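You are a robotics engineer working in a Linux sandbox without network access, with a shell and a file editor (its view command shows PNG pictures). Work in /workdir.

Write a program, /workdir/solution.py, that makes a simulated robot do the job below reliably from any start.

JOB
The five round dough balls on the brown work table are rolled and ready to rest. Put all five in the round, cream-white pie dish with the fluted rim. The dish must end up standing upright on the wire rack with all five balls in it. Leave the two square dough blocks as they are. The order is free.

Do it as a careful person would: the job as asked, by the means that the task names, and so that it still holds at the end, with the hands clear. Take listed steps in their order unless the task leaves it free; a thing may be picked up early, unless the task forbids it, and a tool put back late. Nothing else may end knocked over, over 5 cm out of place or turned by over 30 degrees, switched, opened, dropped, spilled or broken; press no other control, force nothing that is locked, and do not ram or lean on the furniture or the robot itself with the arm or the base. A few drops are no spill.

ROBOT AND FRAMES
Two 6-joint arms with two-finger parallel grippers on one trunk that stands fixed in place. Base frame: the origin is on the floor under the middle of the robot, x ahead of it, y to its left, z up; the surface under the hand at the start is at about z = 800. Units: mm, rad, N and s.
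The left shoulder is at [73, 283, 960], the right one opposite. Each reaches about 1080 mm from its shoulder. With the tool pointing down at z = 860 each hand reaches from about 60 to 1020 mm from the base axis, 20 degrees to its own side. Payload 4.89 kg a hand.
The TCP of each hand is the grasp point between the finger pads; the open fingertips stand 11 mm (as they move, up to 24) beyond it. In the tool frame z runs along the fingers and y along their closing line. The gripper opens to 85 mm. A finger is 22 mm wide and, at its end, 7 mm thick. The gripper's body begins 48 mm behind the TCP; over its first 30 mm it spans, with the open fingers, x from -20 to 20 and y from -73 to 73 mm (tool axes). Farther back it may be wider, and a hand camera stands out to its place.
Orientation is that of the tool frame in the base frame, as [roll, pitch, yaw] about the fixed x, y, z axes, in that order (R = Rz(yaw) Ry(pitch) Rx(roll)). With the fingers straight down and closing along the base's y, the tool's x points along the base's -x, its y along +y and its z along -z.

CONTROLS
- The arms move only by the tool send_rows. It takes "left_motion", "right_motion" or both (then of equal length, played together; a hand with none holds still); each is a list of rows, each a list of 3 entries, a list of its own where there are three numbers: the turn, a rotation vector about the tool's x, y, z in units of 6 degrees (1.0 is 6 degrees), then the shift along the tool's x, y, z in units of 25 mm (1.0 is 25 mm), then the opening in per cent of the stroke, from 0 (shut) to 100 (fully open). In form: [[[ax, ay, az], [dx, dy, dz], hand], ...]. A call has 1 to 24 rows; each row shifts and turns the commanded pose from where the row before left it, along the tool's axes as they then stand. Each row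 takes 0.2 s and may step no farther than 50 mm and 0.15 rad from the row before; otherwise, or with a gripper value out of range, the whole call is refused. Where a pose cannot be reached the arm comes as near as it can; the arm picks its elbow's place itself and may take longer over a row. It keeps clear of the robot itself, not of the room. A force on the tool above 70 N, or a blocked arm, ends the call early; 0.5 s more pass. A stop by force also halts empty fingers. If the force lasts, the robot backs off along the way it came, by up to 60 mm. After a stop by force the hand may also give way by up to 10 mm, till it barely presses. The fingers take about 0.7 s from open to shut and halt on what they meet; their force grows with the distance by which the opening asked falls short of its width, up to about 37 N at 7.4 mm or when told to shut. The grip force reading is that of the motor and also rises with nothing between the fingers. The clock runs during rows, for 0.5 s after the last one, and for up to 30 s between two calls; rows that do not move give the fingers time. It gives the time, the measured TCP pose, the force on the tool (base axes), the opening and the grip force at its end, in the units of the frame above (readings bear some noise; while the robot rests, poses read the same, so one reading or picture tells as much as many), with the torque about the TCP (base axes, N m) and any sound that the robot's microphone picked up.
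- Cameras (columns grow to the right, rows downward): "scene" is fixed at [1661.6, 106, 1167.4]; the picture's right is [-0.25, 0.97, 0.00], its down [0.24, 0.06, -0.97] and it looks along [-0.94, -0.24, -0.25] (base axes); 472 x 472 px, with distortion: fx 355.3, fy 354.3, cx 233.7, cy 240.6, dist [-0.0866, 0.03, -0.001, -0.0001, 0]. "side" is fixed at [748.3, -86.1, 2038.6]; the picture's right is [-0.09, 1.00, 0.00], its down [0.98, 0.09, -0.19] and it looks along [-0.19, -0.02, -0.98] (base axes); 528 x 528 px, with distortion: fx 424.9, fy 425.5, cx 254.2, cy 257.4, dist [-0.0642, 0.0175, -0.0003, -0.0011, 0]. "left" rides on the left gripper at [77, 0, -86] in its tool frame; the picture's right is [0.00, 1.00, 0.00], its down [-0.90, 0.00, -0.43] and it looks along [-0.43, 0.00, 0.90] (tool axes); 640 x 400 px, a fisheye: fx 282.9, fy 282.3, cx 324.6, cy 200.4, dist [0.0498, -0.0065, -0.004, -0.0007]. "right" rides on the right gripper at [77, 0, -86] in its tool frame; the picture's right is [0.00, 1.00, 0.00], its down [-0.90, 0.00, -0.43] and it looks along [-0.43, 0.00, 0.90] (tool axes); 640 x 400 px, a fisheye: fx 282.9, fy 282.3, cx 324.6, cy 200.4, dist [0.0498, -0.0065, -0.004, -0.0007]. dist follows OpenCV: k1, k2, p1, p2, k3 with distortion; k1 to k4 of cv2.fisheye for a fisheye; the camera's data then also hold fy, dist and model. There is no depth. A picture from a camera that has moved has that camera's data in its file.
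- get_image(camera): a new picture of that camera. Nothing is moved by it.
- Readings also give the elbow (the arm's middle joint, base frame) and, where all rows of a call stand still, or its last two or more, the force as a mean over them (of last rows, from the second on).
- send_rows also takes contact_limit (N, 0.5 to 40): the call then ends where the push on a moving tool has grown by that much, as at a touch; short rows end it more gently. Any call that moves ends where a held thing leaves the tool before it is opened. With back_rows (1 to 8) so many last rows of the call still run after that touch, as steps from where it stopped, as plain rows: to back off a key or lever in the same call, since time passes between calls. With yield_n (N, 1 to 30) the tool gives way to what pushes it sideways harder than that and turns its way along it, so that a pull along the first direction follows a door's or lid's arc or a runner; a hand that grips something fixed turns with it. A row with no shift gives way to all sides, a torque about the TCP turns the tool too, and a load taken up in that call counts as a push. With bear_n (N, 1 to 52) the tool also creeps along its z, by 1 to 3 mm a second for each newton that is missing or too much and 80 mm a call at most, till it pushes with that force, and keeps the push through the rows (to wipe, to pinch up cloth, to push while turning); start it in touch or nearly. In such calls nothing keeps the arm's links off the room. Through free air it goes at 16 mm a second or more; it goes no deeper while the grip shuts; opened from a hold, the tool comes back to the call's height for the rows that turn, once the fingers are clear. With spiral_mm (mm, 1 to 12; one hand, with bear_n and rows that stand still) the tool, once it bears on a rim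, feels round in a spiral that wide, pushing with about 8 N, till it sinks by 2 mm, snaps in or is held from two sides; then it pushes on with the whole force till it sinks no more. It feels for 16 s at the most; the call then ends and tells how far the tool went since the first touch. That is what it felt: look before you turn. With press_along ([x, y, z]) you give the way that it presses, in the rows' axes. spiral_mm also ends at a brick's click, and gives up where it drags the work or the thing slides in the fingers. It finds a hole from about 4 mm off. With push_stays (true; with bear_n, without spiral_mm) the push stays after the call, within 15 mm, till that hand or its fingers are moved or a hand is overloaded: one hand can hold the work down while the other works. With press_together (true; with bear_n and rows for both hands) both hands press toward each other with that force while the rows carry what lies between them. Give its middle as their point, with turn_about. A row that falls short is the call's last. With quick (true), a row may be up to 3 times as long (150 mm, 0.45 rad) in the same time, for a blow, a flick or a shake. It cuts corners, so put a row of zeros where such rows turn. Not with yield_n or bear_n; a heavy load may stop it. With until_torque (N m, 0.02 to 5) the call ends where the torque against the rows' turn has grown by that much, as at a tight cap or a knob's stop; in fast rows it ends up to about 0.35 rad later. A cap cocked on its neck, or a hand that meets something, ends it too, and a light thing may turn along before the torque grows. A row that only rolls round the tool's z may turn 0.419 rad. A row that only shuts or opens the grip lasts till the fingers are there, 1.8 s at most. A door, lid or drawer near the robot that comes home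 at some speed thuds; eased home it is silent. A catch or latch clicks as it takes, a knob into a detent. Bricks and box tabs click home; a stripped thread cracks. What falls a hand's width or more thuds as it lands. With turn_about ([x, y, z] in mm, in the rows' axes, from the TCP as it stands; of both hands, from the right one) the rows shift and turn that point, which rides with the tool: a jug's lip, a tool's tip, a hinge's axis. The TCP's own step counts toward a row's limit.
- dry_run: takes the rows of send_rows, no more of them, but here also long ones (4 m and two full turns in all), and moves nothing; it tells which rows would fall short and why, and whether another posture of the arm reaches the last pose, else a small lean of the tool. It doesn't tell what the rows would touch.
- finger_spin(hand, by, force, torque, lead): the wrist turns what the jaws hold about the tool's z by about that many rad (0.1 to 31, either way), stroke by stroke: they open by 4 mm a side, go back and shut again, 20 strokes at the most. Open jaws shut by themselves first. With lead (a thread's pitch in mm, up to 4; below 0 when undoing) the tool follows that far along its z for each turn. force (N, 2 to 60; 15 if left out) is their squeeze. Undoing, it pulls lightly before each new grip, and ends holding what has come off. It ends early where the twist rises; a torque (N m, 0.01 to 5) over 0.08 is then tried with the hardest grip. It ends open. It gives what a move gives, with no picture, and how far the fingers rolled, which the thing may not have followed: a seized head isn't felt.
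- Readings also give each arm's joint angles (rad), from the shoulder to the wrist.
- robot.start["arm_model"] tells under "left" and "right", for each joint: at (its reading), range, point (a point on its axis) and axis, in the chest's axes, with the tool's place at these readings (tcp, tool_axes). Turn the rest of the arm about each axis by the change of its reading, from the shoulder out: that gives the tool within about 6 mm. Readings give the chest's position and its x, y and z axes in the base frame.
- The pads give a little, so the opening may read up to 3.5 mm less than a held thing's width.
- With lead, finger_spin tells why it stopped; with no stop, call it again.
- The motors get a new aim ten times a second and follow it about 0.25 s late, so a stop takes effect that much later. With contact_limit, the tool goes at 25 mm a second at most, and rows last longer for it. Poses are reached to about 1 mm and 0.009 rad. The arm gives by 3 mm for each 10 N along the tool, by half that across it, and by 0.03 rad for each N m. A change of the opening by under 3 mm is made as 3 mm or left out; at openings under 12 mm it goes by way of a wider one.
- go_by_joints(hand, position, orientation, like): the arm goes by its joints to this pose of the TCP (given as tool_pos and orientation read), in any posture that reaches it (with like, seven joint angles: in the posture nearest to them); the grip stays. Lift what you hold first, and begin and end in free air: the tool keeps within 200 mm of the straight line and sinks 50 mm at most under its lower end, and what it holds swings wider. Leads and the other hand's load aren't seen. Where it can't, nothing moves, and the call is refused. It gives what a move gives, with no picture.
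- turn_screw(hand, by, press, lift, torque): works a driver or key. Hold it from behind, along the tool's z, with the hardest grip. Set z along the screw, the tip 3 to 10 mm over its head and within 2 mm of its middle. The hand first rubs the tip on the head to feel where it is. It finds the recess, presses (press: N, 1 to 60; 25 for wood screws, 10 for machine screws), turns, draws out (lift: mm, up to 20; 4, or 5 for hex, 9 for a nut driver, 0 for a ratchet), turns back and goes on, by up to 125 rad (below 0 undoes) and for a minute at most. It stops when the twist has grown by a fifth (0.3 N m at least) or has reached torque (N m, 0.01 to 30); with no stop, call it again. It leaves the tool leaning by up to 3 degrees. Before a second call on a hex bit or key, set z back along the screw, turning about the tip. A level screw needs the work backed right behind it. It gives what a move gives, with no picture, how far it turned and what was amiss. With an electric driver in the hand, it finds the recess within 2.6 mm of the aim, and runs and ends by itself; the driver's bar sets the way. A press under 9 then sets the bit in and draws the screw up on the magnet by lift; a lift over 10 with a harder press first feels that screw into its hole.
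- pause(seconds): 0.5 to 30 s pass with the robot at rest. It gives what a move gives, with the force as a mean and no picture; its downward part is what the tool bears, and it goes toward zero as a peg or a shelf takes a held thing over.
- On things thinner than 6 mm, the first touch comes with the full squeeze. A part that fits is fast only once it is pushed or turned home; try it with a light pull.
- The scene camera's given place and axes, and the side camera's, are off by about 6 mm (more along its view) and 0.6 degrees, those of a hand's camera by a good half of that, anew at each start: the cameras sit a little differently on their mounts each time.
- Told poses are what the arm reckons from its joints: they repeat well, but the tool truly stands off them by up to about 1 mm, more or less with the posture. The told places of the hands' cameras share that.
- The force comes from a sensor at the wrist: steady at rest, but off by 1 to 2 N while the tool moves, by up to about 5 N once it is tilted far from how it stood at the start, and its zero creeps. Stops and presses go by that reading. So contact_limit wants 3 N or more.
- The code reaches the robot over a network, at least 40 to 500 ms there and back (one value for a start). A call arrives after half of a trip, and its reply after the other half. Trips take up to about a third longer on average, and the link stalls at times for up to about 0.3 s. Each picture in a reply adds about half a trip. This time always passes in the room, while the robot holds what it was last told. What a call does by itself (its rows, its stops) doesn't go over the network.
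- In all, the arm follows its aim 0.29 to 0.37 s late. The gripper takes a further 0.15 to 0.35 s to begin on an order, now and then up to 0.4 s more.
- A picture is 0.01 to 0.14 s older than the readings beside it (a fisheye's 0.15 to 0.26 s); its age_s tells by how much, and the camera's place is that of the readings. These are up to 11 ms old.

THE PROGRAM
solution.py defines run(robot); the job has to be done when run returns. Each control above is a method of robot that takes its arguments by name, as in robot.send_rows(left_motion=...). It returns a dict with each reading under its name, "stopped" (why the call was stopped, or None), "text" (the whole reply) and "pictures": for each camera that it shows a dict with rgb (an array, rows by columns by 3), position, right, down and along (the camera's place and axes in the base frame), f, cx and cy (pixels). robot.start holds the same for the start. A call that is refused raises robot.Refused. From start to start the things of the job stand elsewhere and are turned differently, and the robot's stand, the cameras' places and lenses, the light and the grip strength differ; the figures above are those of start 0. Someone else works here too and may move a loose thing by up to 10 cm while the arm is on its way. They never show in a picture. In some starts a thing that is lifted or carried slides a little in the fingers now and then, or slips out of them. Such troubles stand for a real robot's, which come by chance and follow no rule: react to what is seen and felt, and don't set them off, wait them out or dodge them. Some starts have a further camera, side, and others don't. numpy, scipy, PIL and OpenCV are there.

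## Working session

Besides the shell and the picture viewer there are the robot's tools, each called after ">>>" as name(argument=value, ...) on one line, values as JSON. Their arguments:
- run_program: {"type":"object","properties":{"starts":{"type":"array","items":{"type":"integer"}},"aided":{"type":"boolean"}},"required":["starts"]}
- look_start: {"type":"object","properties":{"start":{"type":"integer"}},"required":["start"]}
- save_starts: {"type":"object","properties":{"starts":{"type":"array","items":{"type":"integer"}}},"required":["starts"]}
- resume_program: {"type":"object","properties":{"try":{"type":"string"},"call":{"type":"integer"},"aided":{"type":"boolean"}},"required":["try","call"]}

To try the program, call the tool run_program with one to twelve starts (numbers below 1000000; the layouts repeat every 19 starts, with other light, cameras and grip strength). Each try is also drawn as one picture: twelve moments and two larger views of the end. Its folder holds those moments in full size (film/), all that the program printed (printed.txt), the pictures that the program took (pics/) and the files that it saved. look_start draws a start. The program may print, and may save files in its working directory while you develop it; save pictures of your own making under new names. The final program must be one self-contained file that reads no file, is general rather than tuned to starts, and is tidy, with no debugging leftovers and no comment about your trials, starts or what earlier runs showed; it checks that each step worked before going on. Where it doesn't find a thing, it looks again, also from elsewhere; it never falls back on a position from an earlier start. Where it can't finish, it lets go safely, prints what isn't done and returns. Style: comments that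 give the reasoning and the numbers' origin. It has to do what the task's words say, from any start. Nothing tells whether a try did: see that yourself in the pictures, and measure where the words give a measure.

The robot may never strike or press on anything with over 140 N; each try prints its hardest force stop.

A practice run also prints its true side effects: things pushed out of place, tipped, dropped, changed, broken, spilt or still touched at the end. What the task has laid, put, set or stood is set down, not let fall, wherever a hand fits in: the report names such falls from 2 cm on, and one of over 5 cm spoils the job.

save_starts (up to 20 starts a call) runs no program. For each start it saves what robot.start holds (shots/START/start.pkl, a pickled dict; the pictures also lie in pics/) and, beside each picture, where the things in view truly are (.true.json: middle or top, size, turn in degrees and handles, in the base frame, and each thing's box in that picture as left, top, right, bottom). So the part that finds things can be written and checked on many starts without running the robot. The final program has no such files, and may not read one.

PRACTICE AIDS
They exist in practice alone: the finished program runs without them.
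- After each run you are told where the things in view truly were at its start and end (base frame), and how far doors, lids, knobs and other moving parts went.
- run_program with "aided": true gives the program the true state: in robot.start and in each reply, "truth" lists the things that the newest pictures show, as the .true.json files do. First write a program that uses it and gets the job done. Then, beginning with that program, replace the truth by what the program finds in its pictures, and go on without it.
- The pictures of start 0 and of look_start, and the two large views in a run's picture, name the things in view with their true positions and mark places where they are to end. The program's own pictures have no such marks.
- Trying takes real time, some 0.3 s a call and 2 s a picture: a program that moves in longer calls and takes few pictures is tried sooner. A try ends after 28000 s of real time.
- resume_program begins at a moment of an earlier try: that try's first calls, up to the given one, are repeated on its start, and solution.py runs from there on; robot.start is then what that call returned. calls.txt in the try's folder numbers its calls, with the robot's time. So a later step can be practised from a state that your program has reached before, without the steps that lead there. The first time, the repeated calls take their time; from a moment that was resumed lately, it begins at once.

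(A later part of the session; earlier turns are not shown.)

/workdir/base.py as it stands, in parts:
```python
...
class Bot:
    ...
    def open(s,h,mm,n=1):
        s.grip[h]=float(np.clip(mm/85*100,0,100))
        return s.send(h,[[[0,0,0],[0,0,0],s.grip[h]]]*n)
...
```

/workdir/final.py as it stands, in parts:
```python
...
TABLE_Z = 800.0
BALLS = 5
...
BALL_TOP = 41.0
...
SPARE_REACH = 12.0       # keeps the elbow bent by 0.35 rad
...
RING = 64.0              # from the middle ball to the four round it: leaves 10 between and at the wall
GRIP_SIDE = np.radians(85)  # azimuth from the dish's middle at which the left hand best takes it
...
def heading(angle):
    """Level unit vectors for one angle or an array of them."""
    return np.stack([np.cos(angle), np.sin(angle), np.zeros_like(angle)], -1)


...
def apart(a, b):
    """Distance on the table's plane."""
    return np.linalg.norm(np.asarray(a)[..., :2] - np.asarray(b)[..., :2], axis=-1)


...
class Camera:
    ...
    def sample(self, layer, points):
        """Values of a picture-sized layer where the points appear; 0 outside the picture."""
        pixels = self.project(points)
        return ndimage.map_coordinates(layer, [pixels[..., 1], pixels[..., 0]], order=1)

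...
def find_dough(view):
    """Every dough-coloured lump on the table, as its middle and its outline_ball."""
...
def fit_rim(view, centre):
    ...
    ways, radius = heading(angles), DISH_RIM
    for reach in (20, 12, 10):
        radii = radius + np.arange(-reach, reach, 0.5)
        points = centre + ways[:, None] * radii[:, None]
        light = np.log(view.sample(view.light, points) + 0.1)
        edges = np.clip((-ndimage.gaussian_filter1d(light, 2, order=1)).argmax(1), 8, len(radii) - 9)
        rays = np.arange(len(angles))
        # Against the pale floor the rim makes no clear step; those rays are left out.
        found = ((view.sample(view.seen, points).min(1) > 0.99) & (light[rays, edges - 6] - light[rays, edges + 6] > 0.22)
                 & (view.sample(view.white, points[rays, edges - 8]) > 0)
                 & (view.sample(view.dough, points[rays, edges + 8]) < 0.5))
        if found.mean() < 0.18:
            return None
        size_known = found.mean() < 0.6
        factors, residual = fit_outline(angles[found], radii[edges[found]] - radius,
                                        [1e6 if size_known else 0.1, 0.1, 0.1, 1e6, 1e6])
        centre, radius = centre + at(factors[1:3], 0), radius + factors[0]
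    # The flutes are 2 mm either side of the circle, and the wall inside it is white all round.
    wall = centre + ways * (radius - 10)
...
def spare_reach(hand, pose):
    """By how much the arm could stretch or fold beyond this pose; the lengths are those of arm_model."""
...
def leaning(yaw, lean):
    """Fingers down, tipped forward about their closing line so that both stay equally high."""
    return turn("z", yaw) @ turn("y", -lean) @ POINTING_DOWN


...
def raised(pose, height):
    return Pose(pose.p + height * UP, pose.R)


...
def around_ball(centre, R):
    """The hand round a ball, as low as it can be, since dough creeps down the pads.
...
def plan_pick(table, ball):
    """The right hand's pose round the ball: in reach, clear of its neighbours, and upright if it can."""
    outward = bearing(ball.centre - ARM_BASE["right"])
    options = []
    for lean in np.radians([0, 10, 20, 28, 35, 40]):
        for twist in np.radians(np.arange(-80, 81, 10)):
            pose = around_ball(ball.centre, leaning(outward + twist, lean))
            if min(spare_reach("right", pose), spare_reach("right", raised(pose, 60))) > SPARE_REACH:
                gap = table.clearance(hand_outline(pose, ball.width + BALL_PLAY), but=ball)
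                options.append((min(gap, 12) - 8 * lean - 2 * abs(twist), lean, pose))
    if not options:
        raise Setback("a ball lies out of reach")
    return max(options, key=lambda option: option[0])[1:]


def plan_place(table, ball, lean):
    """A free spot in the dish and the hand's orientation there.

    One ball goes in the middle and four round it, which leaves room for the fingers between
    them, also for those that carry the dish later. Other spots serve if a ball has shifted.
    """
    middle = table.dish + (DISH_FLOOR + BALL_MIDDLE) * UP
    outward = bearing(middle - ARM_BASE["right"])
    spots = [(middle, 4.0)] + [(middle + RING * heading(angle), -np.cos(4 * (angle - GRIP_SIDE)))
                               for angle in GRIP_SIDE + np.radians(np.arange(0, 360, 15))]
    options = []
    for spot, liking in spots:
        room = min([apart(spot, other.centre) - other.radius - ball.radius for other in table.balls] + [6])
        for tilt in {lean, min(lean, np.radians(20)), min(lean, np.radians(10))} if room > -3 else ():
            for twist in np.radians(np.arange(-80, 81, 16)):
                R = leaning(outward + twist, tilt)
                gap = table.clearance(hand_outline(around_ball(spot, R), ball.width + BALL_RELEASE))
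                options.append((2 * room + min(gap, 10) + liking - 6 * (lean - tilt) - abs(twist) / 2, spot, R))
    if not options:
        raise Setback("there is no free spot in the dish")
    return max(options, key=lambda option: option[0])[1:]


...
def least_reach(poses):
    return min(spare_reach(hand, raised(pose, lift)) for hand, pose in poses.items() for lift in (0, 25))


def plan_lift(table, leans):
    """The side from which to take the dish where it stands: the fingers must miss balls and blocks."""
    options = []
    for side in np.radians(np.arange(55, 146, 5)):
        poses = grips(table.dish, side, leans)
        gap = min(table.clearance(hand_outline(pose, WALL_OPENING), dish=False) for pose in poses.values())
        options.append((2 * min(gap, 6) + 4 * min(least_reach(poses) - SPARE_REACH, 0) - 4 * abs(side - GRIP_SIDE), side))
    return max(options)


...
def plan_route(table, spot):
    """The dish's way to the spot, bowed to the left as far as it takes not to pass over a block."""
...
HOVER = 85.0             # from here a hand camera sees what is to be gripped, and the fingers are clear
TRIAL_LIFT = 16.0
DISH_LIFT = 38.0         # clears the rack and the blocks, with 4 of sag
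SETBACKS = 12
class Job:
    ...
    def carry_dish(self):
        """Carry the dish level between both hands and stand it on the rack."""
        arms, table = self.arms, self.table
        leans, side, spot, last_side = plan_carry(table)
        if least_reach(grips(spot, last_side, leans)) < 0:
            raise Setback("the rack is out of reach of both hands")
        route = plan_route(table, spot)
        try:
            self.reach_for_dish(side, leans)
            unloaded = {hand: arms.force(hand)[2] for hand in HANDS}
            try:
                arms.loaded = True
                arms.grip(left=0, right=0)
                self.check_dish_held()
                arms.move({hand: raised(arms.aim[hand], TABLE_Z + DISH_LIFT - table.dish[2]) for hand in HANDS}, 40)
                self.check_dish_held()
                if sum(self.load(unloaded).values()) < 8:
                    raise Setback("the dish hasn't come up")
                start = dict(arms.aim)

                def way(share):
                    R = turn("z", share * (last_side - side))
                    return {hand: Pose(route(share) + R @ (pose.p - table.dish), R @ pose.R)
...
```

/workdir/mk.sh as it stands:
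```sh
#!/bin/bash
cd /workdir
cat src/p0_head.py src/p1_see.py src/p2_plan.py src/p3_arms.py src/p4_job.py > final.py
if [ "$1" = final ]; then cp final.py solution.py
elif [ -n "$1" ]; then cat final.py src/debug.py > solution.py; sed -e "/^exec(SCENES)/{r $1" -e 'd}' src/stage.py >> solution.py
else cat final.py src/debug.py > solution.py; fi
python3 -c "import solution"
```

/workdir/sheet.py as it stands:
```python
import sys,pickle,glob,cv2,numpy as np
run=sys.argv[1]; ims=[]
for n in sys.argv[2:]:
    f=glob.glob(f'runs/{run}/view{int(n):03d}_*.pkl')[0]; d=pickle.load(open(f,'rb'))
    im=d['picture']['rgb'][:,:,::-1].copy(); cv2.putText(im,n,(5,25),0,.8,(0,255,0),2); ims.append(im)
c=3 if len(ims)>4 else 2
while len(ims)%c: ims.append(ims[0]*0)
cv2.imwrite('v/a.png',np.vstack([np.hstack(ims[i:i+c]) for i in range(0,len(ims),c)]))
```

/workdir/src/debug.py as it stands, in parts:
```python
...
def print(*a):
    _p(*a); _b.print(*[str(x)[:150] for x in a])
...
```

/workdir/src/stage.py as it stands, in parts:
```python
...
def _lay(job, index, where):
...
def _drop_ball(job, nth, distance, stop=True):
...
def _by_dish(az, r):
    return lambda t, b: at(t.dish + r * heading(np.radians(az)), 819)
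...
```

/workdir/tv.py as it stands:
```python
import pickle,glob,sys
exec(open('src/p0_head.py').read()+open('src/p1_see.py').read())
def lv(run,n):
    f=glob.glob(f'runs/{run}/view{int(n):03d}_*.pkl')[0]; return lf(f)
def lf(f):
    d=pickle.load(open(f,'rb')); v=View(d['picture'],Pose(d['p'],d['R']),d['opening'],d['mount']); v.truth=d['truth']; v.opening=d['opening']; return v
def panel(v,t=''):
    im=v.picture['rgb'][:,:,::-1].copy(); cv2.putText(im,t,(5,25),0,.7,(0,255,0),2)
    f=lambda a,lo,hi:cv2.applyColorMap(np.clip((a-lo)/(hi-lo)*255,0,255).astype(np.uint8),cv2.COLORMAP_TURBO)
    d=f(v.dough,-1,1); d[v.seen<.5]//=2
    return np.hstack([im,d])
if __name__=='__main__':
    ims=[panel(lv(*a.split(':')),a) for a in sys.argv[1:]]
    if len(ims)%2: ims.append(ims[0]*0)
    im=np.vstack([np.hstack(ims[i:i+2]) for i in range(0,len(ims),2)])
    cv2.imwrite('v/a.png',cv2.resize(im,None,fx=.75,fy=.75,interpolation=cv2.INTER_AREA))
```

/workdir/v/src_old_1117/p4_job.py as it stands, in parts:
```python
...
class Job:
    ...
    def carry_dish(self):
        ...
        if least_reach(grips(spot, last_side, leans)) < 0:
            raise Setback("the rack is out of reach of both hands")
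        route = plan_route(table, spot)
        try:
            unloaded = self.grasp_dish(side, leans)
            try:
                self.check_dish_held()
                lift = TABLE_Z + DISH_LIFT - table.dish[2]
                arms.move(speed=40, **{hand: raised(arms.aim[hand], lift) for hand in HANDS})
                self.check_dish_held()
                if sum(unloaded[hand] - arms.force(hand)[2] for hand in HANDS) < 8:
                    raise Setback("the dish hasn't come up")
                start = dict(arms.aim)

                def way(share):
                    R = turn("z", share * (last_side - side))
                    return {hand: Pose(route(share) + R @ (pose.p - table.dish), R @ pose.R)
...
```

```bash
cd /workdir && grep -n "STAGE\|Setback\|truth dough ball" runs/014_start25/log.txt | cut -c1-120 | head -24; echo; grep -n "STAGE\|Setback\|see_dough\|plan_carry" runs/014_start20/log.txt | cut -c1-230
```

```text
1:      truth dough ball [653.0, -95.0, 820.0] None None
2:      truth dough ball [647.0, -17.0, 820.0] None None
3:      truth dough ball [666.0, 115.0, 818.0] None None
4:      truth dough ball [627.0, 229.0, 819.0] None None
5:      truth dough ball [463.0, 204.0, 819.0] None None
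29:      truth dough ball [647.0, -17.0, 834.0] None None
32:STAGE lay at [296.8, -39.8, 819.0]
34:      truth dough ball [646.0, -18.0, 882.0] None None
36:      truth dough ball [297.0, -38.0, 878.0] None None
38:      truth dough ball [297.0, -39.0, 819.0] None None
40:      truth dough ball [219.0, -39.0, 66.0] None None
42:STAGE over
84:Setback: the ball didn't come up with the hand.
113:      truth dough ball [654.0, -95.0, 834.0] None None
117:      truth dough ball [654.0, -97.0, 877.0] None None
120:      truth dough ball [452.0, -65.0, 875.0] None None
124:      truth dough ball [451.0, -62.0, 827.0] None None
155:      truth dough ball [463.0, 204.0, 832.0] None None
159:      truth dough ball [464.0, 203.0, 874.0] None None
162:      truth dough ball [402.0, -108.0, 873.0] None None
166:      truth dough ball [401.0, -105.0, 826.0] None None
197:      truth dough ball [667.0, 115.0, 831.0] None None
201:      truth dough ball [666.0, 114.0, 872.0] None None
204:      truth dough ball [502.0, -23.0, 871.0] None None

20:      see_dough ([(643, 33, 0.6), (649, -44, 0.6), (624, 278, 0.4), (461, 254, 0.5), (662, 164, 0.4)], 'known', 5, 'blocks', [[512, -266], [471, -268], [217, -508]])
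24:      see_dough ([(652, -46, 0.5), (646, 31, 0.3), (464, 250, 0.6)], 'known', 5, 'blocks', [[512, -266], [471, -268], [217, -508]])
47:      see_dough ([(644, 33, 0.5), (422, -61, 0.6), (624, 278, 0.5), (460, 254, 0.5), (663, 165, 0.5)], 'known', 5, 'blocks', [[471, -267], [510, -266], [217, -509]])
51:      see_dough ([(646, 32, 0.4), (463, 252, 0.6)], 'known', 5, 'blocks', [[471, -267], [510, -266], [217, -509]])
65:STAGE drop
76:Setback: staged: the held thing left the tool.
80:      see_dough ([(624, 278, 0.4), (422, -61, 0.7), (460, 253, 0.4), (662, 164, 0.4)], 'known', 4, 'blocks', [[472, -268], [508, -266], [219, -512], [570, -12]])
83:      see_dough ([(463, 253, 0.4), (626, 278, 0.4), (665, 164, 0.4), (425, -61, 0.7)], 'known', 4, 'blocks', [[476, -268], [512, -266], [564, -11], [219, -512]])
86:      see_dough ([(624, 278, 0.4), (460, 253, 0.4), (421, -62, 0.5)], 'known', 4, 'blocks', [[478, -270], [514, -268], [564, -11]])
89:      see_dough ([(424, -59, 0.5), (462, 254, 0.4), (663, 165, 0.5), (625, 278, 0.3)], 'known', 4, 'blocks', [[469, -264], [510, -264], [568, -10]])
92:      see_dough ([(626, 280, 0.6), (666, 166, 0.5), (461, 256, 0.5)], 'known', 4, 'blocks', [[524, -268], [564, -10], [469, -264]])
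95:      see_dough ([(667, 163, 0.4)], 'known', 4, 'blocks', [[524, -268], [564, -10], [469, -264]])
99:      see_dough ([(463, 253, 0.4), (662, 165, 0.5)], 'known', 4, 'blocks', [[524, -268], [564, -10], [469, -264]])
122:      see_dough ([(421, -62, 0.8), (624, 277, 0.4), (373, -103, 0.6), (663, 164, 0.3)], 'known', 4, 'blocks', [[476, -270], [512, -268], [218, -513], [570, -12]])
125:      see_dough ([(626, 278, 0.4), (665, 165, 0.5), (424, -61, 0.8), (377, -102, 0.6)], 'known', 4, 'blocks', [[473, -267], [516, -266], [565, -11], [218, -513]])
128:      see_dough ([(623, 276, 0.4), (420, -63, 0.6), (372, -104, 0.5)], 'known', 4, 'blocks', [[472, -270], [514, -268], [565, -11]])
131:      see_dough ([(423, -60, 0.8), (375, -100, 0.6), (663, 165, 0.4), (625, 278, 0.4)], 'known', 4, 'blocks', [[516, -259], [470, -261], [568, -10]])
134:      see_dough ([(625, 276, 0.5), (664, 162, 0.4)], 'known', 4, 'blocks', [[522, -270], [562, -12], [470, -261]])
137:      see_dough ([(667, 163, 0.3)], 'known', 4, 'blocks', [[522, -270], [562, -12], [470, -261]])
141:      see_dough ([(665, 163, 0.3), (626, 275, 0.3)], 'known', 4, 'blocks', [[522, -270], [562, -12], [470, -261]])
164:      see_dough ([(422, -61, 0.7), (624, 278, 0.5), (373, -102, 0.6), (473, -18, 0.6)], 'known', 4, 'blocks', [[470, -267], [516, -266], [217, -507], [268, -502], [570, -10]])
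167:      see_dough ([(626, 277, 0.5), (424, -61, 0.6), (376, -102, 0.5), (475, -18, 0.6)], 'known', 4, 'blocks', [[474, -268], [510, -266], [564, -11], [217, -507], [268, -502]])
170:      see_dough ([(623, 277, 0.4), (420, -63, 0.6), (372, -104, 0.5), (471, -20, 0.6)], 'known', 4, 'blocks', [[476, -270], [512, -268], [564, -11]])
173:      see_dough ([(424, -59, 0.8), (375, -100, 0.6), (474, -16, 0.4), (626, 279, 0.4)], 'known', 4, 'blocks', [[471, -261], [515, -260], [570, -12]])
176:      see_dough ([(625, 276, 0.4)], 'known', 4, 'blocks', [[522, -269], [562, -11], [471, -261]])
179:      see_dough ([], 'known', 4, 'blocks', [[522, -269], [562, -11], [471, -261]])
183:      see_dough ([(626, 277, 0.4)], 'known', 4, 'blocks', [[522, -269], [562, -11], [471, -261]])
197:STAGE drop
209:Setback: staged: the held thing left the tool.
213:      see_dough ([(421, -62, 0.8), (373, -103, 0.7), (472, -19, 0.6), (612, 262, 0.5)], 'known', 4, 'blocks', [[474, -268], [510, -266], [218, -510], [570, -14]])
216:      see_dough ([(424, -61, 0.6), (614, 262, 0.7), (376, -103, 0.5), (475, -18, 0.6)], 'known', 4, 'blocks', [[474, -268], [516, -268], [564, -11], [218, -510]])
219:      see_dough ([(421, -63, 0.7), (372, -104, 0.6), (612, 261, 0.6), (471, -20, 0.5)], 'known', 4, 'blocks', [[472, -270], [514, -268], [564, -11]])
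222:      see_dough ([(423, -60, 0.8), (375, -100, 0.5), (473, -16, 0.4), (613, 263, 0.7)], 'known', 4, 'blocks', [[470, -261], [516, -264], [568, -10]])
225:      see_dough ([(614, 261, 0.5)], 'known', 4, 'blocks', [[522, -269], [563, -11], [470, -261]])
228:      see_dough ([], 'known', 4, 'blocks', [[522, -269], [563, -11], [470, -261]])
232:      see_dough ([(615, 262, 0.8)], 'known', 4, 'blocks', [[522, -269], [563, -11], [470, -261]])
255:      see_dough ([(421, -62, 0.7), (373, -103, 0.5), (382, -15, 0.7), (472, -20, 0.7)], 'known', 4, 'blocks', [[476, -270], [512, -268], [244, -518], [563, -11]])
258:      see_dough ([(421, -60, 0.8), (373, -102, 0.6), (472, -18, 0.7), (382, -13, 0.8)], 'known', 4, 'blocks', [[469, -267], [512, -264], [218, -513], [264, -504], [570, -14]])
261:      see_dough ([(424, -61, 0.8), (385, -14, 0.5), (475, -18, 0.5), (376, -102, 0.5)], 'known', 4, 'blocks', [[474, -268], [514, -268], [564, -11], [218, -513], [264, -504]])
264:      see_dough ([(420, -62, 0.5), (381, -16, 0.7), (372, -104, 0.5), (471, -20, 0.7)], 'known', 4, 'blocks', [[470, -270], [508, -268], [564, -11]])
267:      see_dough ([(423, -59, 0.6), (375, -100, 0.5), (384, -12, 0.7), (473, -16, 0.4)], 'known', 4, 'blocks', [[512, -262], [471, -262], [568, -10]])
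270:      see_dough ([], 'known', 4, 'blocks', [[522, -270], [562, -11], [471, -262]])
273:      see_dough ([], 'known', 4, 'blocks', [[522, -270], [562, -11], [471, -262]])
277:      plan_carry ({'left': 10, 'right': 10}, 'reach', 43, 51, [829.3, -275.3, 818.0], [85.0, 90.0])
336:      see_dough ([(829, -275, 0.8), (631, -49, 1.3), (786, -231, 0.6), (784, -320, 0.8), (876, -229, 0.7)], 'known', 5, 'blocks', [[522, -270], [562, -11], [471, -262]])
340:      see_dough ([(634, -50, 1.1)], 'known', 5, 'blocks', [[538, -240], [471, -262]])
363:      see_dough ([(830, -275, 1.2), (872, -323, 1.2), (785, -319, 0.6), (787, -231, 0.7), (876, -228, 0.7)], 'known', 5, 'blocks', [[538, -240], [471, -262]])
```

View /workdir/runs/014_start25/film.png

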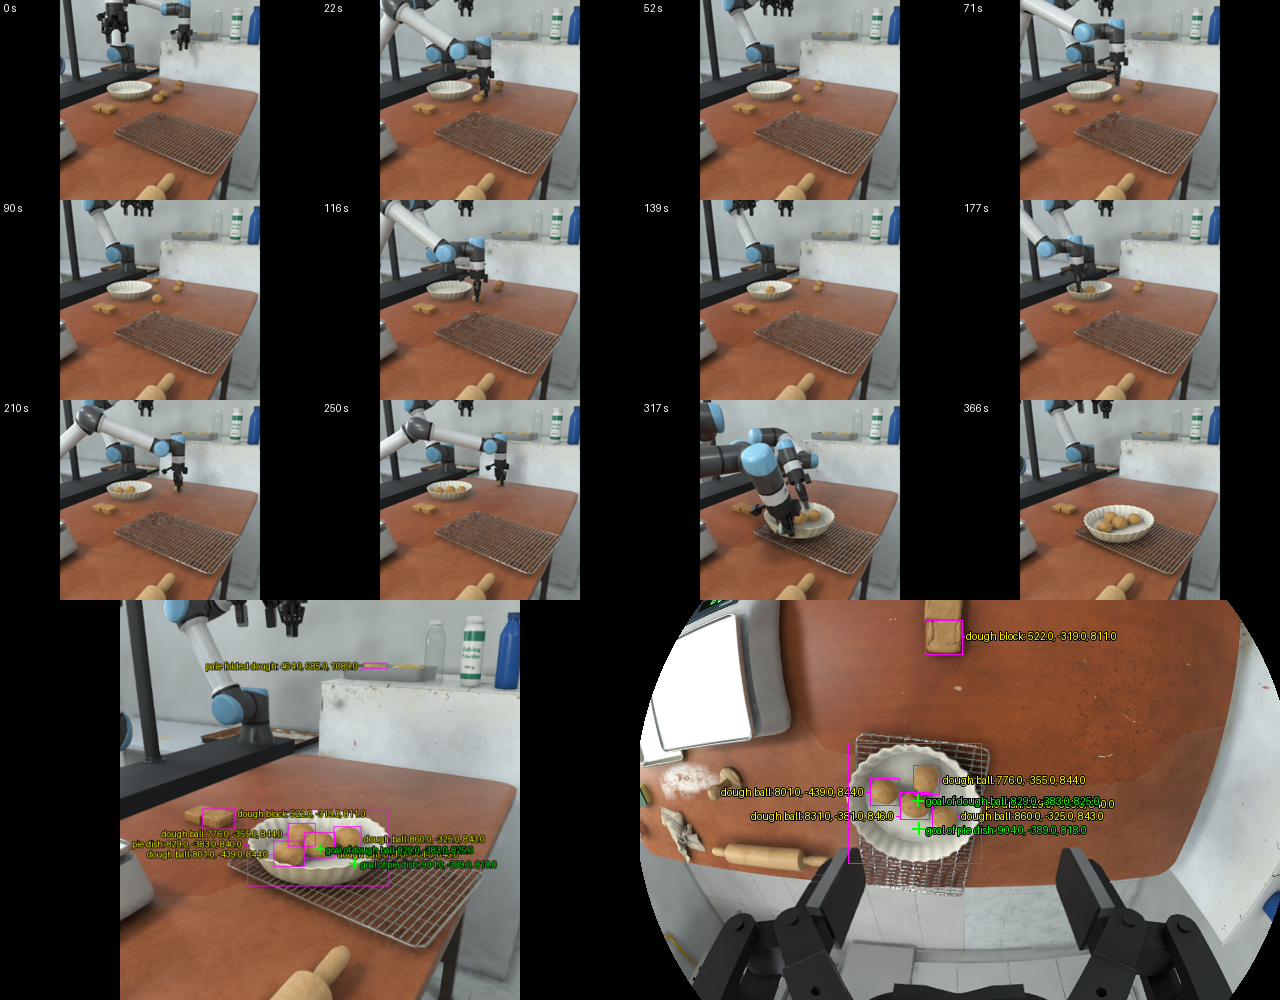

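```bash
cd /workdir && cat > v/t20.py <<'E'
from tv import *
for f in sorted(glob.glob('runs/014_start20/view*.pkl'))[12:26]:
    v=lf(f)
    out=[(np.round(m[:2]).tolist(), None if b is None else (round(b.radius,1),round(b.flaw,1))) for m,b in find_dough(v) if apart(m,[566,-11])<40]
    print(f[-17:], np.round(v.position), out)
E
PYTHONPATH=. python3 v/t20.py; grep -n "truth dough ball" runs/014_start20/log.txt | sed -n 10,18p; grep -A1 "pic right" runs/014_start20/log.txt | grep -o "\[[0-9]*\] pic" | sed -n 13,20p | tr '\n' ' '
```

```text
57:      truth dough ball [647.0, 33.0, 834.0] None None
61:      truth dough ball [647.0, 33.0, 875.0] None None
64:      truth dough ball [540.0, -20.0, 874.0] None None
67:      truth dough ball [539.0, -19.0, 866.0] None None
72:      truth dough ball [558.0, -14.0, 821.0] None None
105:      truth dough ball [463.0, 253.0, 832.0] None None
109:      truth dough ball [463.0, 253.0, 874.0] None None
112:      truth dough ball [375.0, -102.0, 873.0] None None
116:      truth dough ball [374.0, -104.0, 826.0] None None
[43] pic [45] pic [47] pic [49] pic [51] pic [53] pic [55] pic [57] pic Traceback (most recent call last):
  File "/workdir/v/t20.py", line 1, in <module>
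    from tv import *
  File "/workdir/tv.py", line 2, in <module>
    exec(open('src/p0_head.py').read()+open('src/p1_see.py').read())
    ~~~~^^^^^^^^^^^^^^^^^^^^^^^^^^^^^^^^^^^^^^^^^^^^^^^^^^^^^^^^^^^^
  File "<string>", line 12, in <module>
ModuleNotFoundError: No module named 'cv2'
```

```bash
cd /workdir && PYTHONPATH=.:$PYTHONPATH python3 v/t20.py; python3 sheet.py 014_start20 43 45 47 49 51 55
```

```text
view043_right.pkl [ 326.   40. 1325.] [([570.0, -12.0], None)]
view045_right.pkl [ 485.   59. 1285.] [([564.0, -11.0], (np.float64(24.0), np.float64(4.0)))]
view047_right.pkl [ 264. -100. 1324.] []
view049_right.pkl [ 386.  130. 1185.] [([568.0, -10.0], None)]
view051_right.pkl [ 624. -201. 1285.] [([564.0, -10.0], (np.float64(24.1), np.float64(3.2)))]
view053_right.pkl [ 667.   40. 1163.] []
view055_right.pkl [424. 191. 994.] []
view057_right.pkl [426. 188. 910.] []
view061_right.pkl [425. 188. 925.] []
view064_right.pkl [ 323. -156.  968.] []
view069_right.pkl [ 326.   40. 1325.] [([570.0, -12.0], None)]
view071_right.pkl [ 485.   59. 1285.] [([565.0, -11.0], (np.float64(23.6), np.float64(3.9)))]
view073_right.pkl [ 265. -101. 1325.] []
view075_right.pkl [ 385.  130. 1184.] [([568.0, -10.0], None)]
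```

View /workdir/v/a.png

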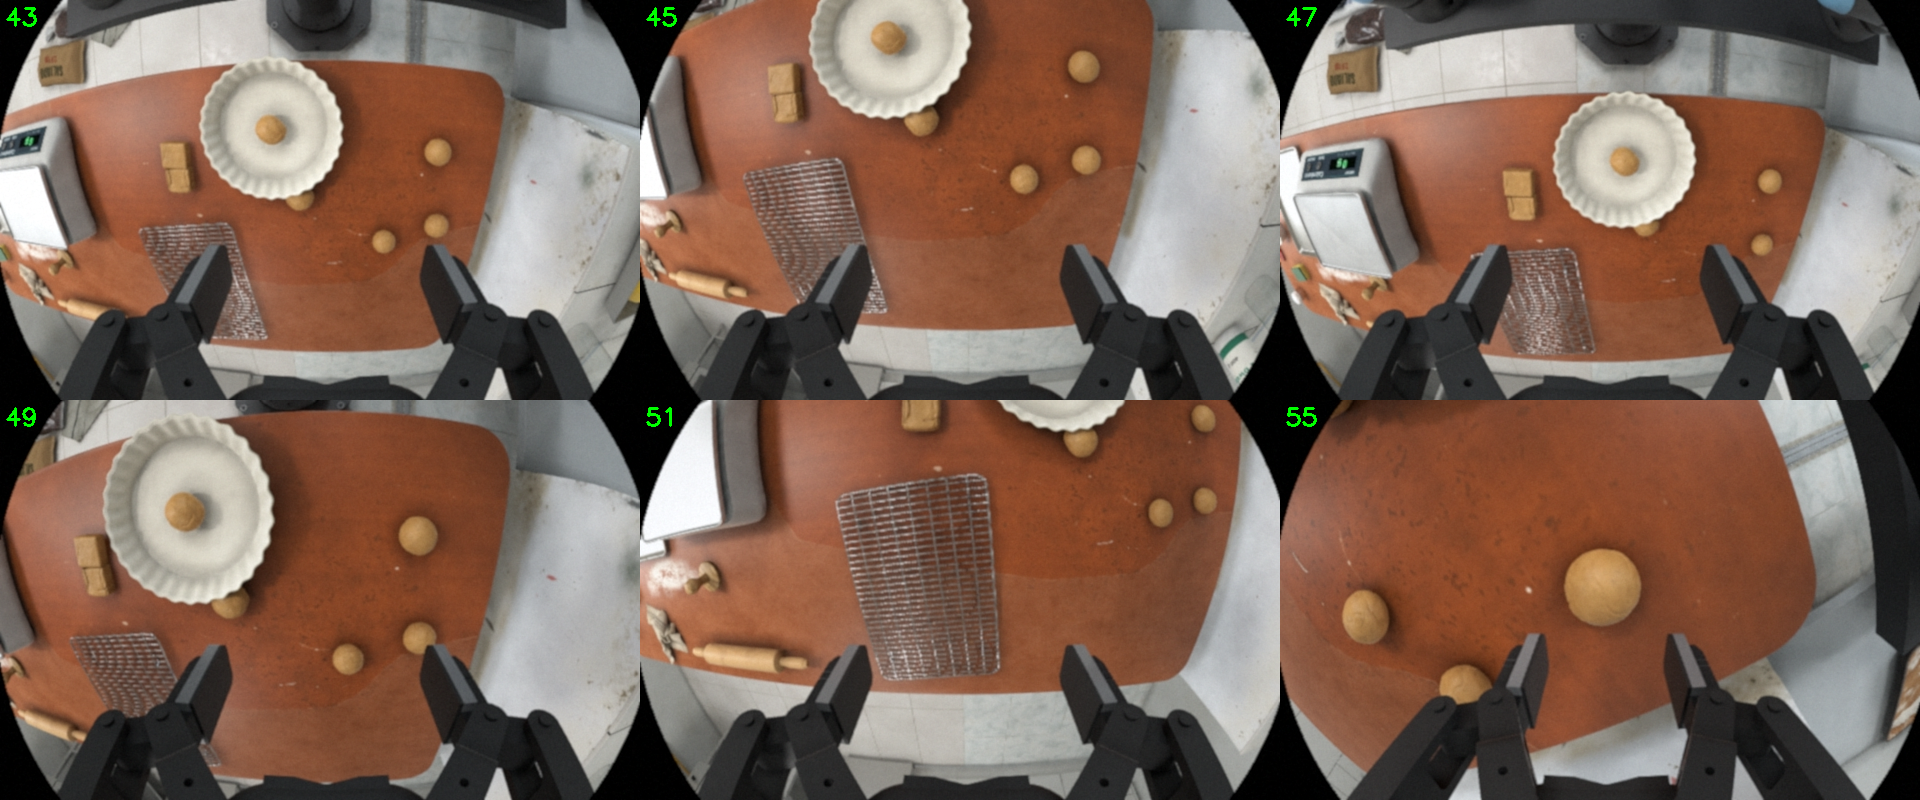

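```bash
cd /workdir && cat > v/moved.py <<'E'
import re,glob,sys,ast,numpy as np
for d in sorted(sum([glob.glob(f'runs/{a}_*') for a in sys.argv[1:]],[])):
    L=open(d+'/log.txt').read().split('\n')
    dish=[];rack=[];first=None;worst=0;carried=False;blocks=[]
    for l in L:
        l=l.strip()
        if l.startswith('plan_carry'): carried=True
        if l.startswith('see_dish [') and not carried: dish.append(ast.literal_eval(l[9:])[:2])
        if l.startswith('find_rack ('): rack.append(ast.literal_eval(l[10:])[0])
        if l.startswith('see_dough') and not carried:
            b=ast.literal_eval(l[10:])
            P=np.array([x[:2] for x in b[0]]).reshape(-1,2)
            if first is None: first=P
            for p in P:
                if np.linalg.norm(p-dish[0])>104: worst=max(worst,np.linalg.norm(first-p,axis=1).min())
    f=lambda a: round(float(np.linalg.norm(np.array(a)-np.median(a,0),axis=1).max()))
    print(d[5:],'first',len(first),'dish',f(dish),'rack',f(rack),'balls',round(worst))
E
python3 v/moved.py 012 010 009
```

```text
Traceback (most recent call last):
  File "/workdir/v/moved.py", line 3, in <module>
    L=open(d+'/log.txt').read().split('\n')
      ~~~~^^^^^^^^^^^^^^
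FileNotFoundError: [Errno 2] No such file or directory: 'runs/009_start1/log.txt'
```

```bash
cd /workdir && python3 v/moved.py 012 010
```

```text
010_start1 first 5 dish 3 rack 1 balls 4
010_start13 first 5 dish 3 rack 2 balls 7
010_start14 first 5 dish 3 rack 3 balls 7
010_start15 first 5 dish 4 rack 1 balls 8
010_start16 first 5 dish 3 rack 1 balls 6
010_start17 first 5 dish 3 rack 27 balls 6
010_start18 first 5 dish 1 rack 2 balls 6
010_start2 first 5 dish 4 rack 1 balls 7
010_start3 first 5 dish 3 rack 1 balls 4
010_start4 first 4 dish 3 rack 1 balls 121
010_start5 first 5 dish 3 rack 3 balls 3
010_start6 first 5 dish 1 rack 2 balls 6
012_start100 first 5 dish 3 rack 1 balls 4
012_start101 first 5 dish 2 rack 2 balls 4
012_start102 first 5 dish 2 rack 3 balls 5
012_start103 first 5 dish 3 rack 2 balls 6
012_start104 first 5 dish 3 rack 1 balls 4
012_start105 first 5 dish 4 rack 3 balls 4
012_start106 first 5 dish 5 rack 3 balls 7
012_start107 first 5 dish 2 rack 2 balls 6
012_start108 first 5 dish 5 rack 1 balls 4
012_start109 first 5 dish 2 rack 4 balls 5
012_start110 first 5 dish 1 rack 4 balls 5
012_start111 first 5 dish 2 rack 3 balls 4
```

```bash
cd /workdir && python3 - <<'E'
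import re
def sub(f,a,b):
    s=open(f).read(); assert s.count(a)>=1,(f,a); open(f,'w').write(s.replace(a,b))
sub('src/p1_see.py','''        found = ((view.sample(view.seen, points).min(1) > 0.99) & (light[rays, edges - 6] - light[rays, edges + 6] > 0.22)
''','''        found = ((view.sample(view.seen, points).min(1) > 0.99)
                 & (light[rays, edges - 6] - light[rays, edges + 6] > 0.22)
''')
sub('src/p2_plan.py','''        options.append((2 * min(gap, 6) + 4 * min(least_reach(poses) - SPARE_REACH, 0) - 4 * abs(side - GRIP_SIDE), side))
''','''        shortfall = max(SPARE_REACH - least_reach(poses), 0)
        options.append((2 * min(gap, 6) - 4 * shortfall - 4 * abs(side - GRIP_SIDE), side))
''')
sub('src/p2_plan.py','''    options = []
    for spot, liking in spots:
''','''    # The hand keeps its lean or straightens to clear the rim, unless the dish's far side is then out of reach.
    upright = raised(around_ball(middle + RING * heading(outward), leaning(outward, 0)), 50)
    least = 0 if spare_reach("right", upright) > SPARE_REACH else np.radians(20)
    tilts = {max(min(lean, most), least) for most in (lean, np.radians(20), np.radians(10))}
    options = []
    for spot, liking in spots:
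''')
sub('src/p2_plan.py','''        for tilt in {lean, min(lean, np.radians(20)), min(lean, np.radians(10))} if room > -3 else ():
''','''        for tilt in tilts if room > -3 else ():
''')
sub('src/p4_job.py','TRIAL_LIFT = 16.0\n','CHECK_LIFT = 16.0        # twice what a held ball may sink, and too low for a loose one to come to harm\n')
sub('src/p4_job.py','TRIAL_LIFT','CHECK_LIFT')
sub('src/p4_job.py','''        route = plan_route(table, spot)
''','''        route = plan_route(table, spot)
        # A ball that wasn't found may lie hidden under the rim; then the dish has to pass over it.
        lift = TABLE_Z + (DISH_LIFT if len(table.balls) >= BALLS else BALL_TOP + 8) - table.dish[2]
''')
sub('src/p4_job.py','raised(arms.aim[hand], TABLE_Z + DISH_LIFT - table.dish[2])','raised(arms.aim[hand], lift)')
E
cat > v/scenes2.py <<'E'
scenes = {
 29: lambda j: _drop_ball(j, (2,), 123),
 20: lambda j: _drop_ball(j, (1,), 123),
 23: lambda j: _lay(j, 0, _by_dish(10, 158)),
 25: lambda j: _lay(j, 0, _by_dish(80, 158)),
 26: lambda j: _lay(j, 1, _by_dish(-40, 165)),
 31: lambda j: _lay(j, 0, _by_dish(30, 175)),
}
E
./mk.sh v/scenes2.py; awk 'length>120{print FILENAME": "FNR}' final.py; python3 -m pyflakes final.py 2>&1 | head
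```

```text
python3.13: No module named pyflakes
```

>>> run_program(starts=[20,23,25,26,29,31], aided=true)

```text
start 20: the program ran to its end; ended at 264 s after 146 calls; force stops 0; side effects: none; picture: runs/015_start20/film.png
truly, at the start (base frame, mm): dough ball middle [653.0, -45.0, 820.0]; pie dish top [423.0, -62.0, 807.0], turned -104.0 degrees; dough ball middle [647.0, 33.0, 820.0]; dough ball middle [666.0, 165.0, 818.0]; dough ball middle [627.0, 279.0, 819.0]; dough ball middle [463.0, 254.0, 819.0]; pie dish middle [423.0, -62.0, 822.0], turned -104.0 degrees; rack top [834.0, -277.0, 818.0], turned -174.0 degrees; dough block middle [522.0, -269.0, 811.0]; dough block middle [468.0, -272.0, 811.0]; clear bottle middle [760.0, 570.0, 1164.0], turned -90.0 degrees; baking powder bottle middle [885.0, 575.0, 1169.0], turned 0.0 degrees; cooling rack middle [834.0, -277.0, 809.0], turned -174.0 degrees; blue bottle middle [1000.0, 580.0, 1174.0], turned -90.0 degrees
truly, at the end (base frame, mm): dough ball middle [835.0, -278.0, 844.0]; pie dish top [833.0, -280.0, 825.0], turned -99.0 degrees; dough ball middle [789.0, -323.0, 845.0]; dough ball middle [790.0, -234.0, 843.0]; dough ball middle [878.0, -324.0, 844.0]; dough ball middle [882.0, -233.0, 844.0]; pie dish middle [833.0, -280.0, 840.0], turned -99.0 degrees; rack top [834.0, -277.0, 818.0], turned -174.0 degrees; dough block middle [522.0, -269.0, 811.0]
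Setback: the ball didn't come up with the hand.
Setback: staged: the held thing left the tool.
Done: the dish stands on the rack with all five balls.

start 23: the program ran to its end; ended at 330 s after 165 calls; force stops 0; side effects: none; picture: runs/015_start23/film.png
truly, at the start (base frame, mm): dough ball middle [703.0, -45.0, 820.0]; pie dish top [454.0, -83.0, 807.0], turned -170.0 degrees; dough ball middle [697.0, 33.0, 820.0]; dough ball middle [716.0, 165.0, 818.0]; dough ball middle [677.0, 279.0, 819.0]; dough ball middle [513.0, 254.0, 819.0]; pie dish middle [454.0, -83.0, 822.0], turned -170.0 degrees; rack top [870.0, -443.0, 818.0], turned 90.0 degrees; dough block middle [572.0, -269.0, 811.0]; dough block middle [518.0, -272.0, 811.0]; clear bottle middle [810.0, 570.0, 1164.0], turned -90.0 degrees; cooling rack middle [870.0, -443.0, 809.0], turned 90.0 degrees; pale folded dough middle [514.0, 735.0, 1089.0]; steel dough pan middle [590.0, 735.0, 1085.0], turned -88.0 degrees
truly, at the end (base frame, mm): dough ball middle [612.0, -60.0, 820.0]; pie dish top [454.0, -83.0, 807.0], turned -170.0 degrees; dough ball middle [457.0, -83.0, 827.0]; dough ball middle [716.0, 165.0, 818.0]; dough ball middle [677.0, 279.0, 819.0]; dough ball middle [513.0, 254.0, 819.0]; pie dish middle [454.0, -83.0, 822.0], turned -170.0 degrees; rack top [870.0, -443.0, 818.0], turned 90.0 degrees; dough block middle [572.0, -269.0, 811.0]; dough block middle [518.0, -272.0, 811.0]
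Setback: the ball isn't between the fingers.
Setback: the ball isn't between the fingers.
Setback: the ball isn't between the fingers.
Setback: the ball isn't between the fingers.
Setback: the ball isn't between the fingers.
Setback: the ball didn't come up with the hand.
Setback: a ball is no longer where it was.
Setback: the ball isn't between the fingers.
Setback: a ball is no longer where it was.
Setback: the ball isn't between the fingers.
Setback: the ball isn't between the fingers.
Setback: the ball isn't between the fingers.
Not done: only 1 of the 5 balls are seen in the dish; the dish isn't seen standing on the rack.

start 25: the program ran to its end; ended at 196 s after 114 calls; force stops 0; side effects: none; picture: runs/015_start25/film.png
truly, at the start (base frame, mm): dough ball middle [653.0, -95.0, 820.0]; pie dish top [449.0, -64.0, 807.0], turned -82.0 degrees; dough ball middle [647.0, -17.0, 820.0]; dough ball middle [666.0, 115.0, 818.0]; dough ball middle [627.0, 229.0, 819.0]; dough ball middle [463.0, 204.0, 819.0]; pie dish middle [449.0, -64.0, 822.0], turned -82.0 degrees; rack top [904.0, -389.0, 818.0], turned -8.0 degrees; clear bottle middle [760.0, 520.0, 1164.0], turned -90.0 degrees; dough block middle [522.0, -319.0, 811.0]; dough block middle [468.0, -322.0, 811.0]; lid middle [760.0, 520.0, 1263.0], turned -90.0 degrees; glossy yellow dough middle [609.0, 685.0, 1088.0]; steel dough pan middle [540.0, 685.0, 1085.0], turned -88.0 degrees; baking powder bottle middle [885.0, 525.0, 1169.0], turned 0.0 degrees; pale folded dough middle [464.0, 685.0, 1089.0]
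truly, at the end (base frame, mm): dough ball middle [653.0, -95.0, 820.0]; pie dish top [449.0, -64.0, 807.0], turned -82.0 degrees; dough ball middle [479.0, 90.0, 821.0]; dough ball middle [666.0, 115.0, 818.0]; dough ball middle [627.0, 229.0, 819.0]; dough ball middle [451.0, -64.0, 826.0]; pie dish middle [449.0, -64.0, 822.0], turned -82.0 degrees; rack top [904.0, -389.0, 818.0], turned -8.0 degrees; white thread middle [736.0, 8.0, 801.0]; pale folded dough middle [464.0, 685.0, 1089.0]; dough block middle [468.0, -322.0, 811.0]; dough block middle [522.0, -319.0, 811.0]
Setback: a ball is no longer where it was.
Setback: a ball is no longer where it was.
Setback: a ball is no longer where it was.
Setback: a ball is no longer where it was.
Setback: a ball is no longer where it was.
Setback: a ball is no longer where it was.
Setback: a ball is no longer where it was.
Setback: a ball is no longer where it was.
Setback: a ball is no longer where it was.
Setback: a ball is no longer where it was.
Setback: a ball is no longer where it was.
Setback: a ball is no longer where it was.
Not done: only 1 of the 5 balls are seen in the dish; the dish isn't seen standing on the rack.

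start 26: the program ran to its end; ended at 285 s after 134 calls; force stops 0; side effects: none; picture: runs/015_start26/film.png
truly, at the start (base frame, mm): dough ball middle [653.0, 5.0, 820.0]; pie dish top [441.0, 20.0, 807.0], turned -94.0 degrees; dough ball middle [647.0, 83.0, 820.0]; dough ball middle [666.0, 215.0, 818.0]; dough ball middle [627.0, 329.0, 819.0]; dough ball middle [463.0, 304.0, 819.0]; pie dish middle [441.0, 20.0, 822.0], turned -94.0 degrees; rack top [898.0, -228.0, 818.0], turned 22.0 degrees; dough block middle [522.0, -219.0, 811.0]; clear bottle middle [760.0, 620.0, 1164.0], turned -90.0 degrees; dough block middle [468.0, -222.0, 811.0]; baking powder bottle middle [885.0, 625.0, 1169.0], turned 0.0 degrees; cooling rack middle [898.0, -228.0, 809.0], turned 22.0 degrees; glossy yellow dough middle [609.0, 785.0, 1088.0]; steel dough pan middle [540.0, 785.0, 1085.0], turned -88.0 degrees; blue bottle middle [1000.0, 630.0, 1174.0], turned -90.0 degrees
truly, at the end (base frame, mm): dough ball middle [860.0, -286.0, 845.0]; pie dish top [896.0, -234.0, 825.0], turned -80.0 degrees; dough ball middle [898.0, -233.0, 846.0]; dough ball middle [844.0, -194.0, 843.0]; dough ball middle [946.0, -269.0, 844.0]; dough ball middle [936.0, -181.0, 844.0]; pie dish middle [896.0, -234.0, 840.0], turned -80.0 degrees; rack top [898.0, -228.0, 818.0], turned 22.0 degrees; dough block middle [522.0, -219.0, 811.0]
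Done: the dish stands on the rack with all five balls.

start 29: the program ran to its end; ended at 303 s after 160 calls; force stops 0; side effects: none; picture: runs/015_start29/film.png
truly, at the start (base frame, mm): dough ball middle [653.0, -45.0, 820.0]; pie dish top [417.0, -71.0, 807.0], turned 108.0 degrees; dough ball middle [647.0, 33.0, 820.0]; dough ball middle [666.0, 165.0, 818.0]; dough ball middle [627.0, 279.0, 819.0]; dough ball middle [463.0, 254.0, 819.0]; pie dish middle [417.0, -71.0, 822.0], turned 108.0 degrees; rack top [947.0, -277.0, 818.0], turned 3.0 degrees; dough block middle [522.0, -269.0, 811.0]; dough block middle [468.0, -272.0, 811.0]; clear bottle middle [760.0, 570.0, 1164.0], turned -90.0 degrees; lid middle [760.0, 570.0, 1263.0], turned -90.0 degrees; baking powder bottle middle [885.0, 575.0, 1169.0], turned 0.0 degrees
truly, at the end (base frame, mm): dough ball middle [930.0, -276.0, 846.0]; pie dish top [930.0, -277.0, 825.0], turned 121.0 degrees; dough ball middle [892.0, -327.0, 844.0]; dough ball middle [881.0, -238.0, 843.0]; dough ball middle [985.0, -317.0, 844.0]; dough ball middle [970.0, -224.0, 844.0]; pie dish middle [930.0, -277.0, 840.0], turned 121.0 degrees; rack top [947.0, -277.0, 818.0], turned 3.0 degrees; dough block middle [522.0, -269.0, 811.0]
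Setback: the ball didn't come up with the hand.
Setback: staged: the held thing left the tool.
Setback: the ball didn't come up with the hand.
Done: the dish stands on the rack with all five balls.

start 31: the program ran to its end; ended at 369 s after 223 calls; force stops 0; side effects: none; picture: runs/015_start31/film.png
truly, at the start (base frame, mm): dough ball middle [653.0, -45.0, 820.0]; pie dish top [474.0, -55.0, 807.0], turned 5.0 degrees; dough ball middle [647.0, 33.0, 820.0]; dough ball middle [666.0, 165.0, 818.0]; dough ball middle [627.0, 279.0, 819.0]; dough ball middle [463.0, 254.0, 819.0]; pie dish middle [474.0, -55.0, 822.0], turned 5.0 degrees; rack top [912.0, -285.0, 818.0], turned -8.0 degrees; clear bottle middle [760.0, 570.0, 1164.0], turned -90.0 degrees; baking powder bottle middle [885.0, 575.0, 1169.0], turned 0.0 degrees; dough block middle [522.0, -269.0, 811.0]; dough block middle [468.0, -272.0, 811.0]; glossy yellow dough middle [609.0, 735.0, 1088.0]; steel dough pan middle [540.0, 735.0, 1085.0], turned -88.0 degrees; pale folded dough middle [464.0, 735.0, 1089.0]; blue bottle middle [1000.0, 580.0, 1174.0], turned -90.0 degrees
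truly, at the end (base frame, mm): dough ball middle [852.0, -267.0, 843.0]; pie dish top [910.0, -291.0, 825.0], turned 20.0 degrees; dough ball middle [912.0, -285.0, 842.0]; dough ball middle [873.0, -343.0, 843.0]; dough ball middle [965.0, -328.0, 844.0]; dough ball middle [960.0, -248.0, 844.0]; pie dish middle [910.0, -291.0, 840.0], turned 20.0 degrees; rack top [912.0, -285.0, 818.0], turned -8.0 degrees; dough block middle [522.0, -269.0, 811.0]
Setback: the ball didn't come up with the hand.
Done: the dish stands on the rack with all five balls.
```

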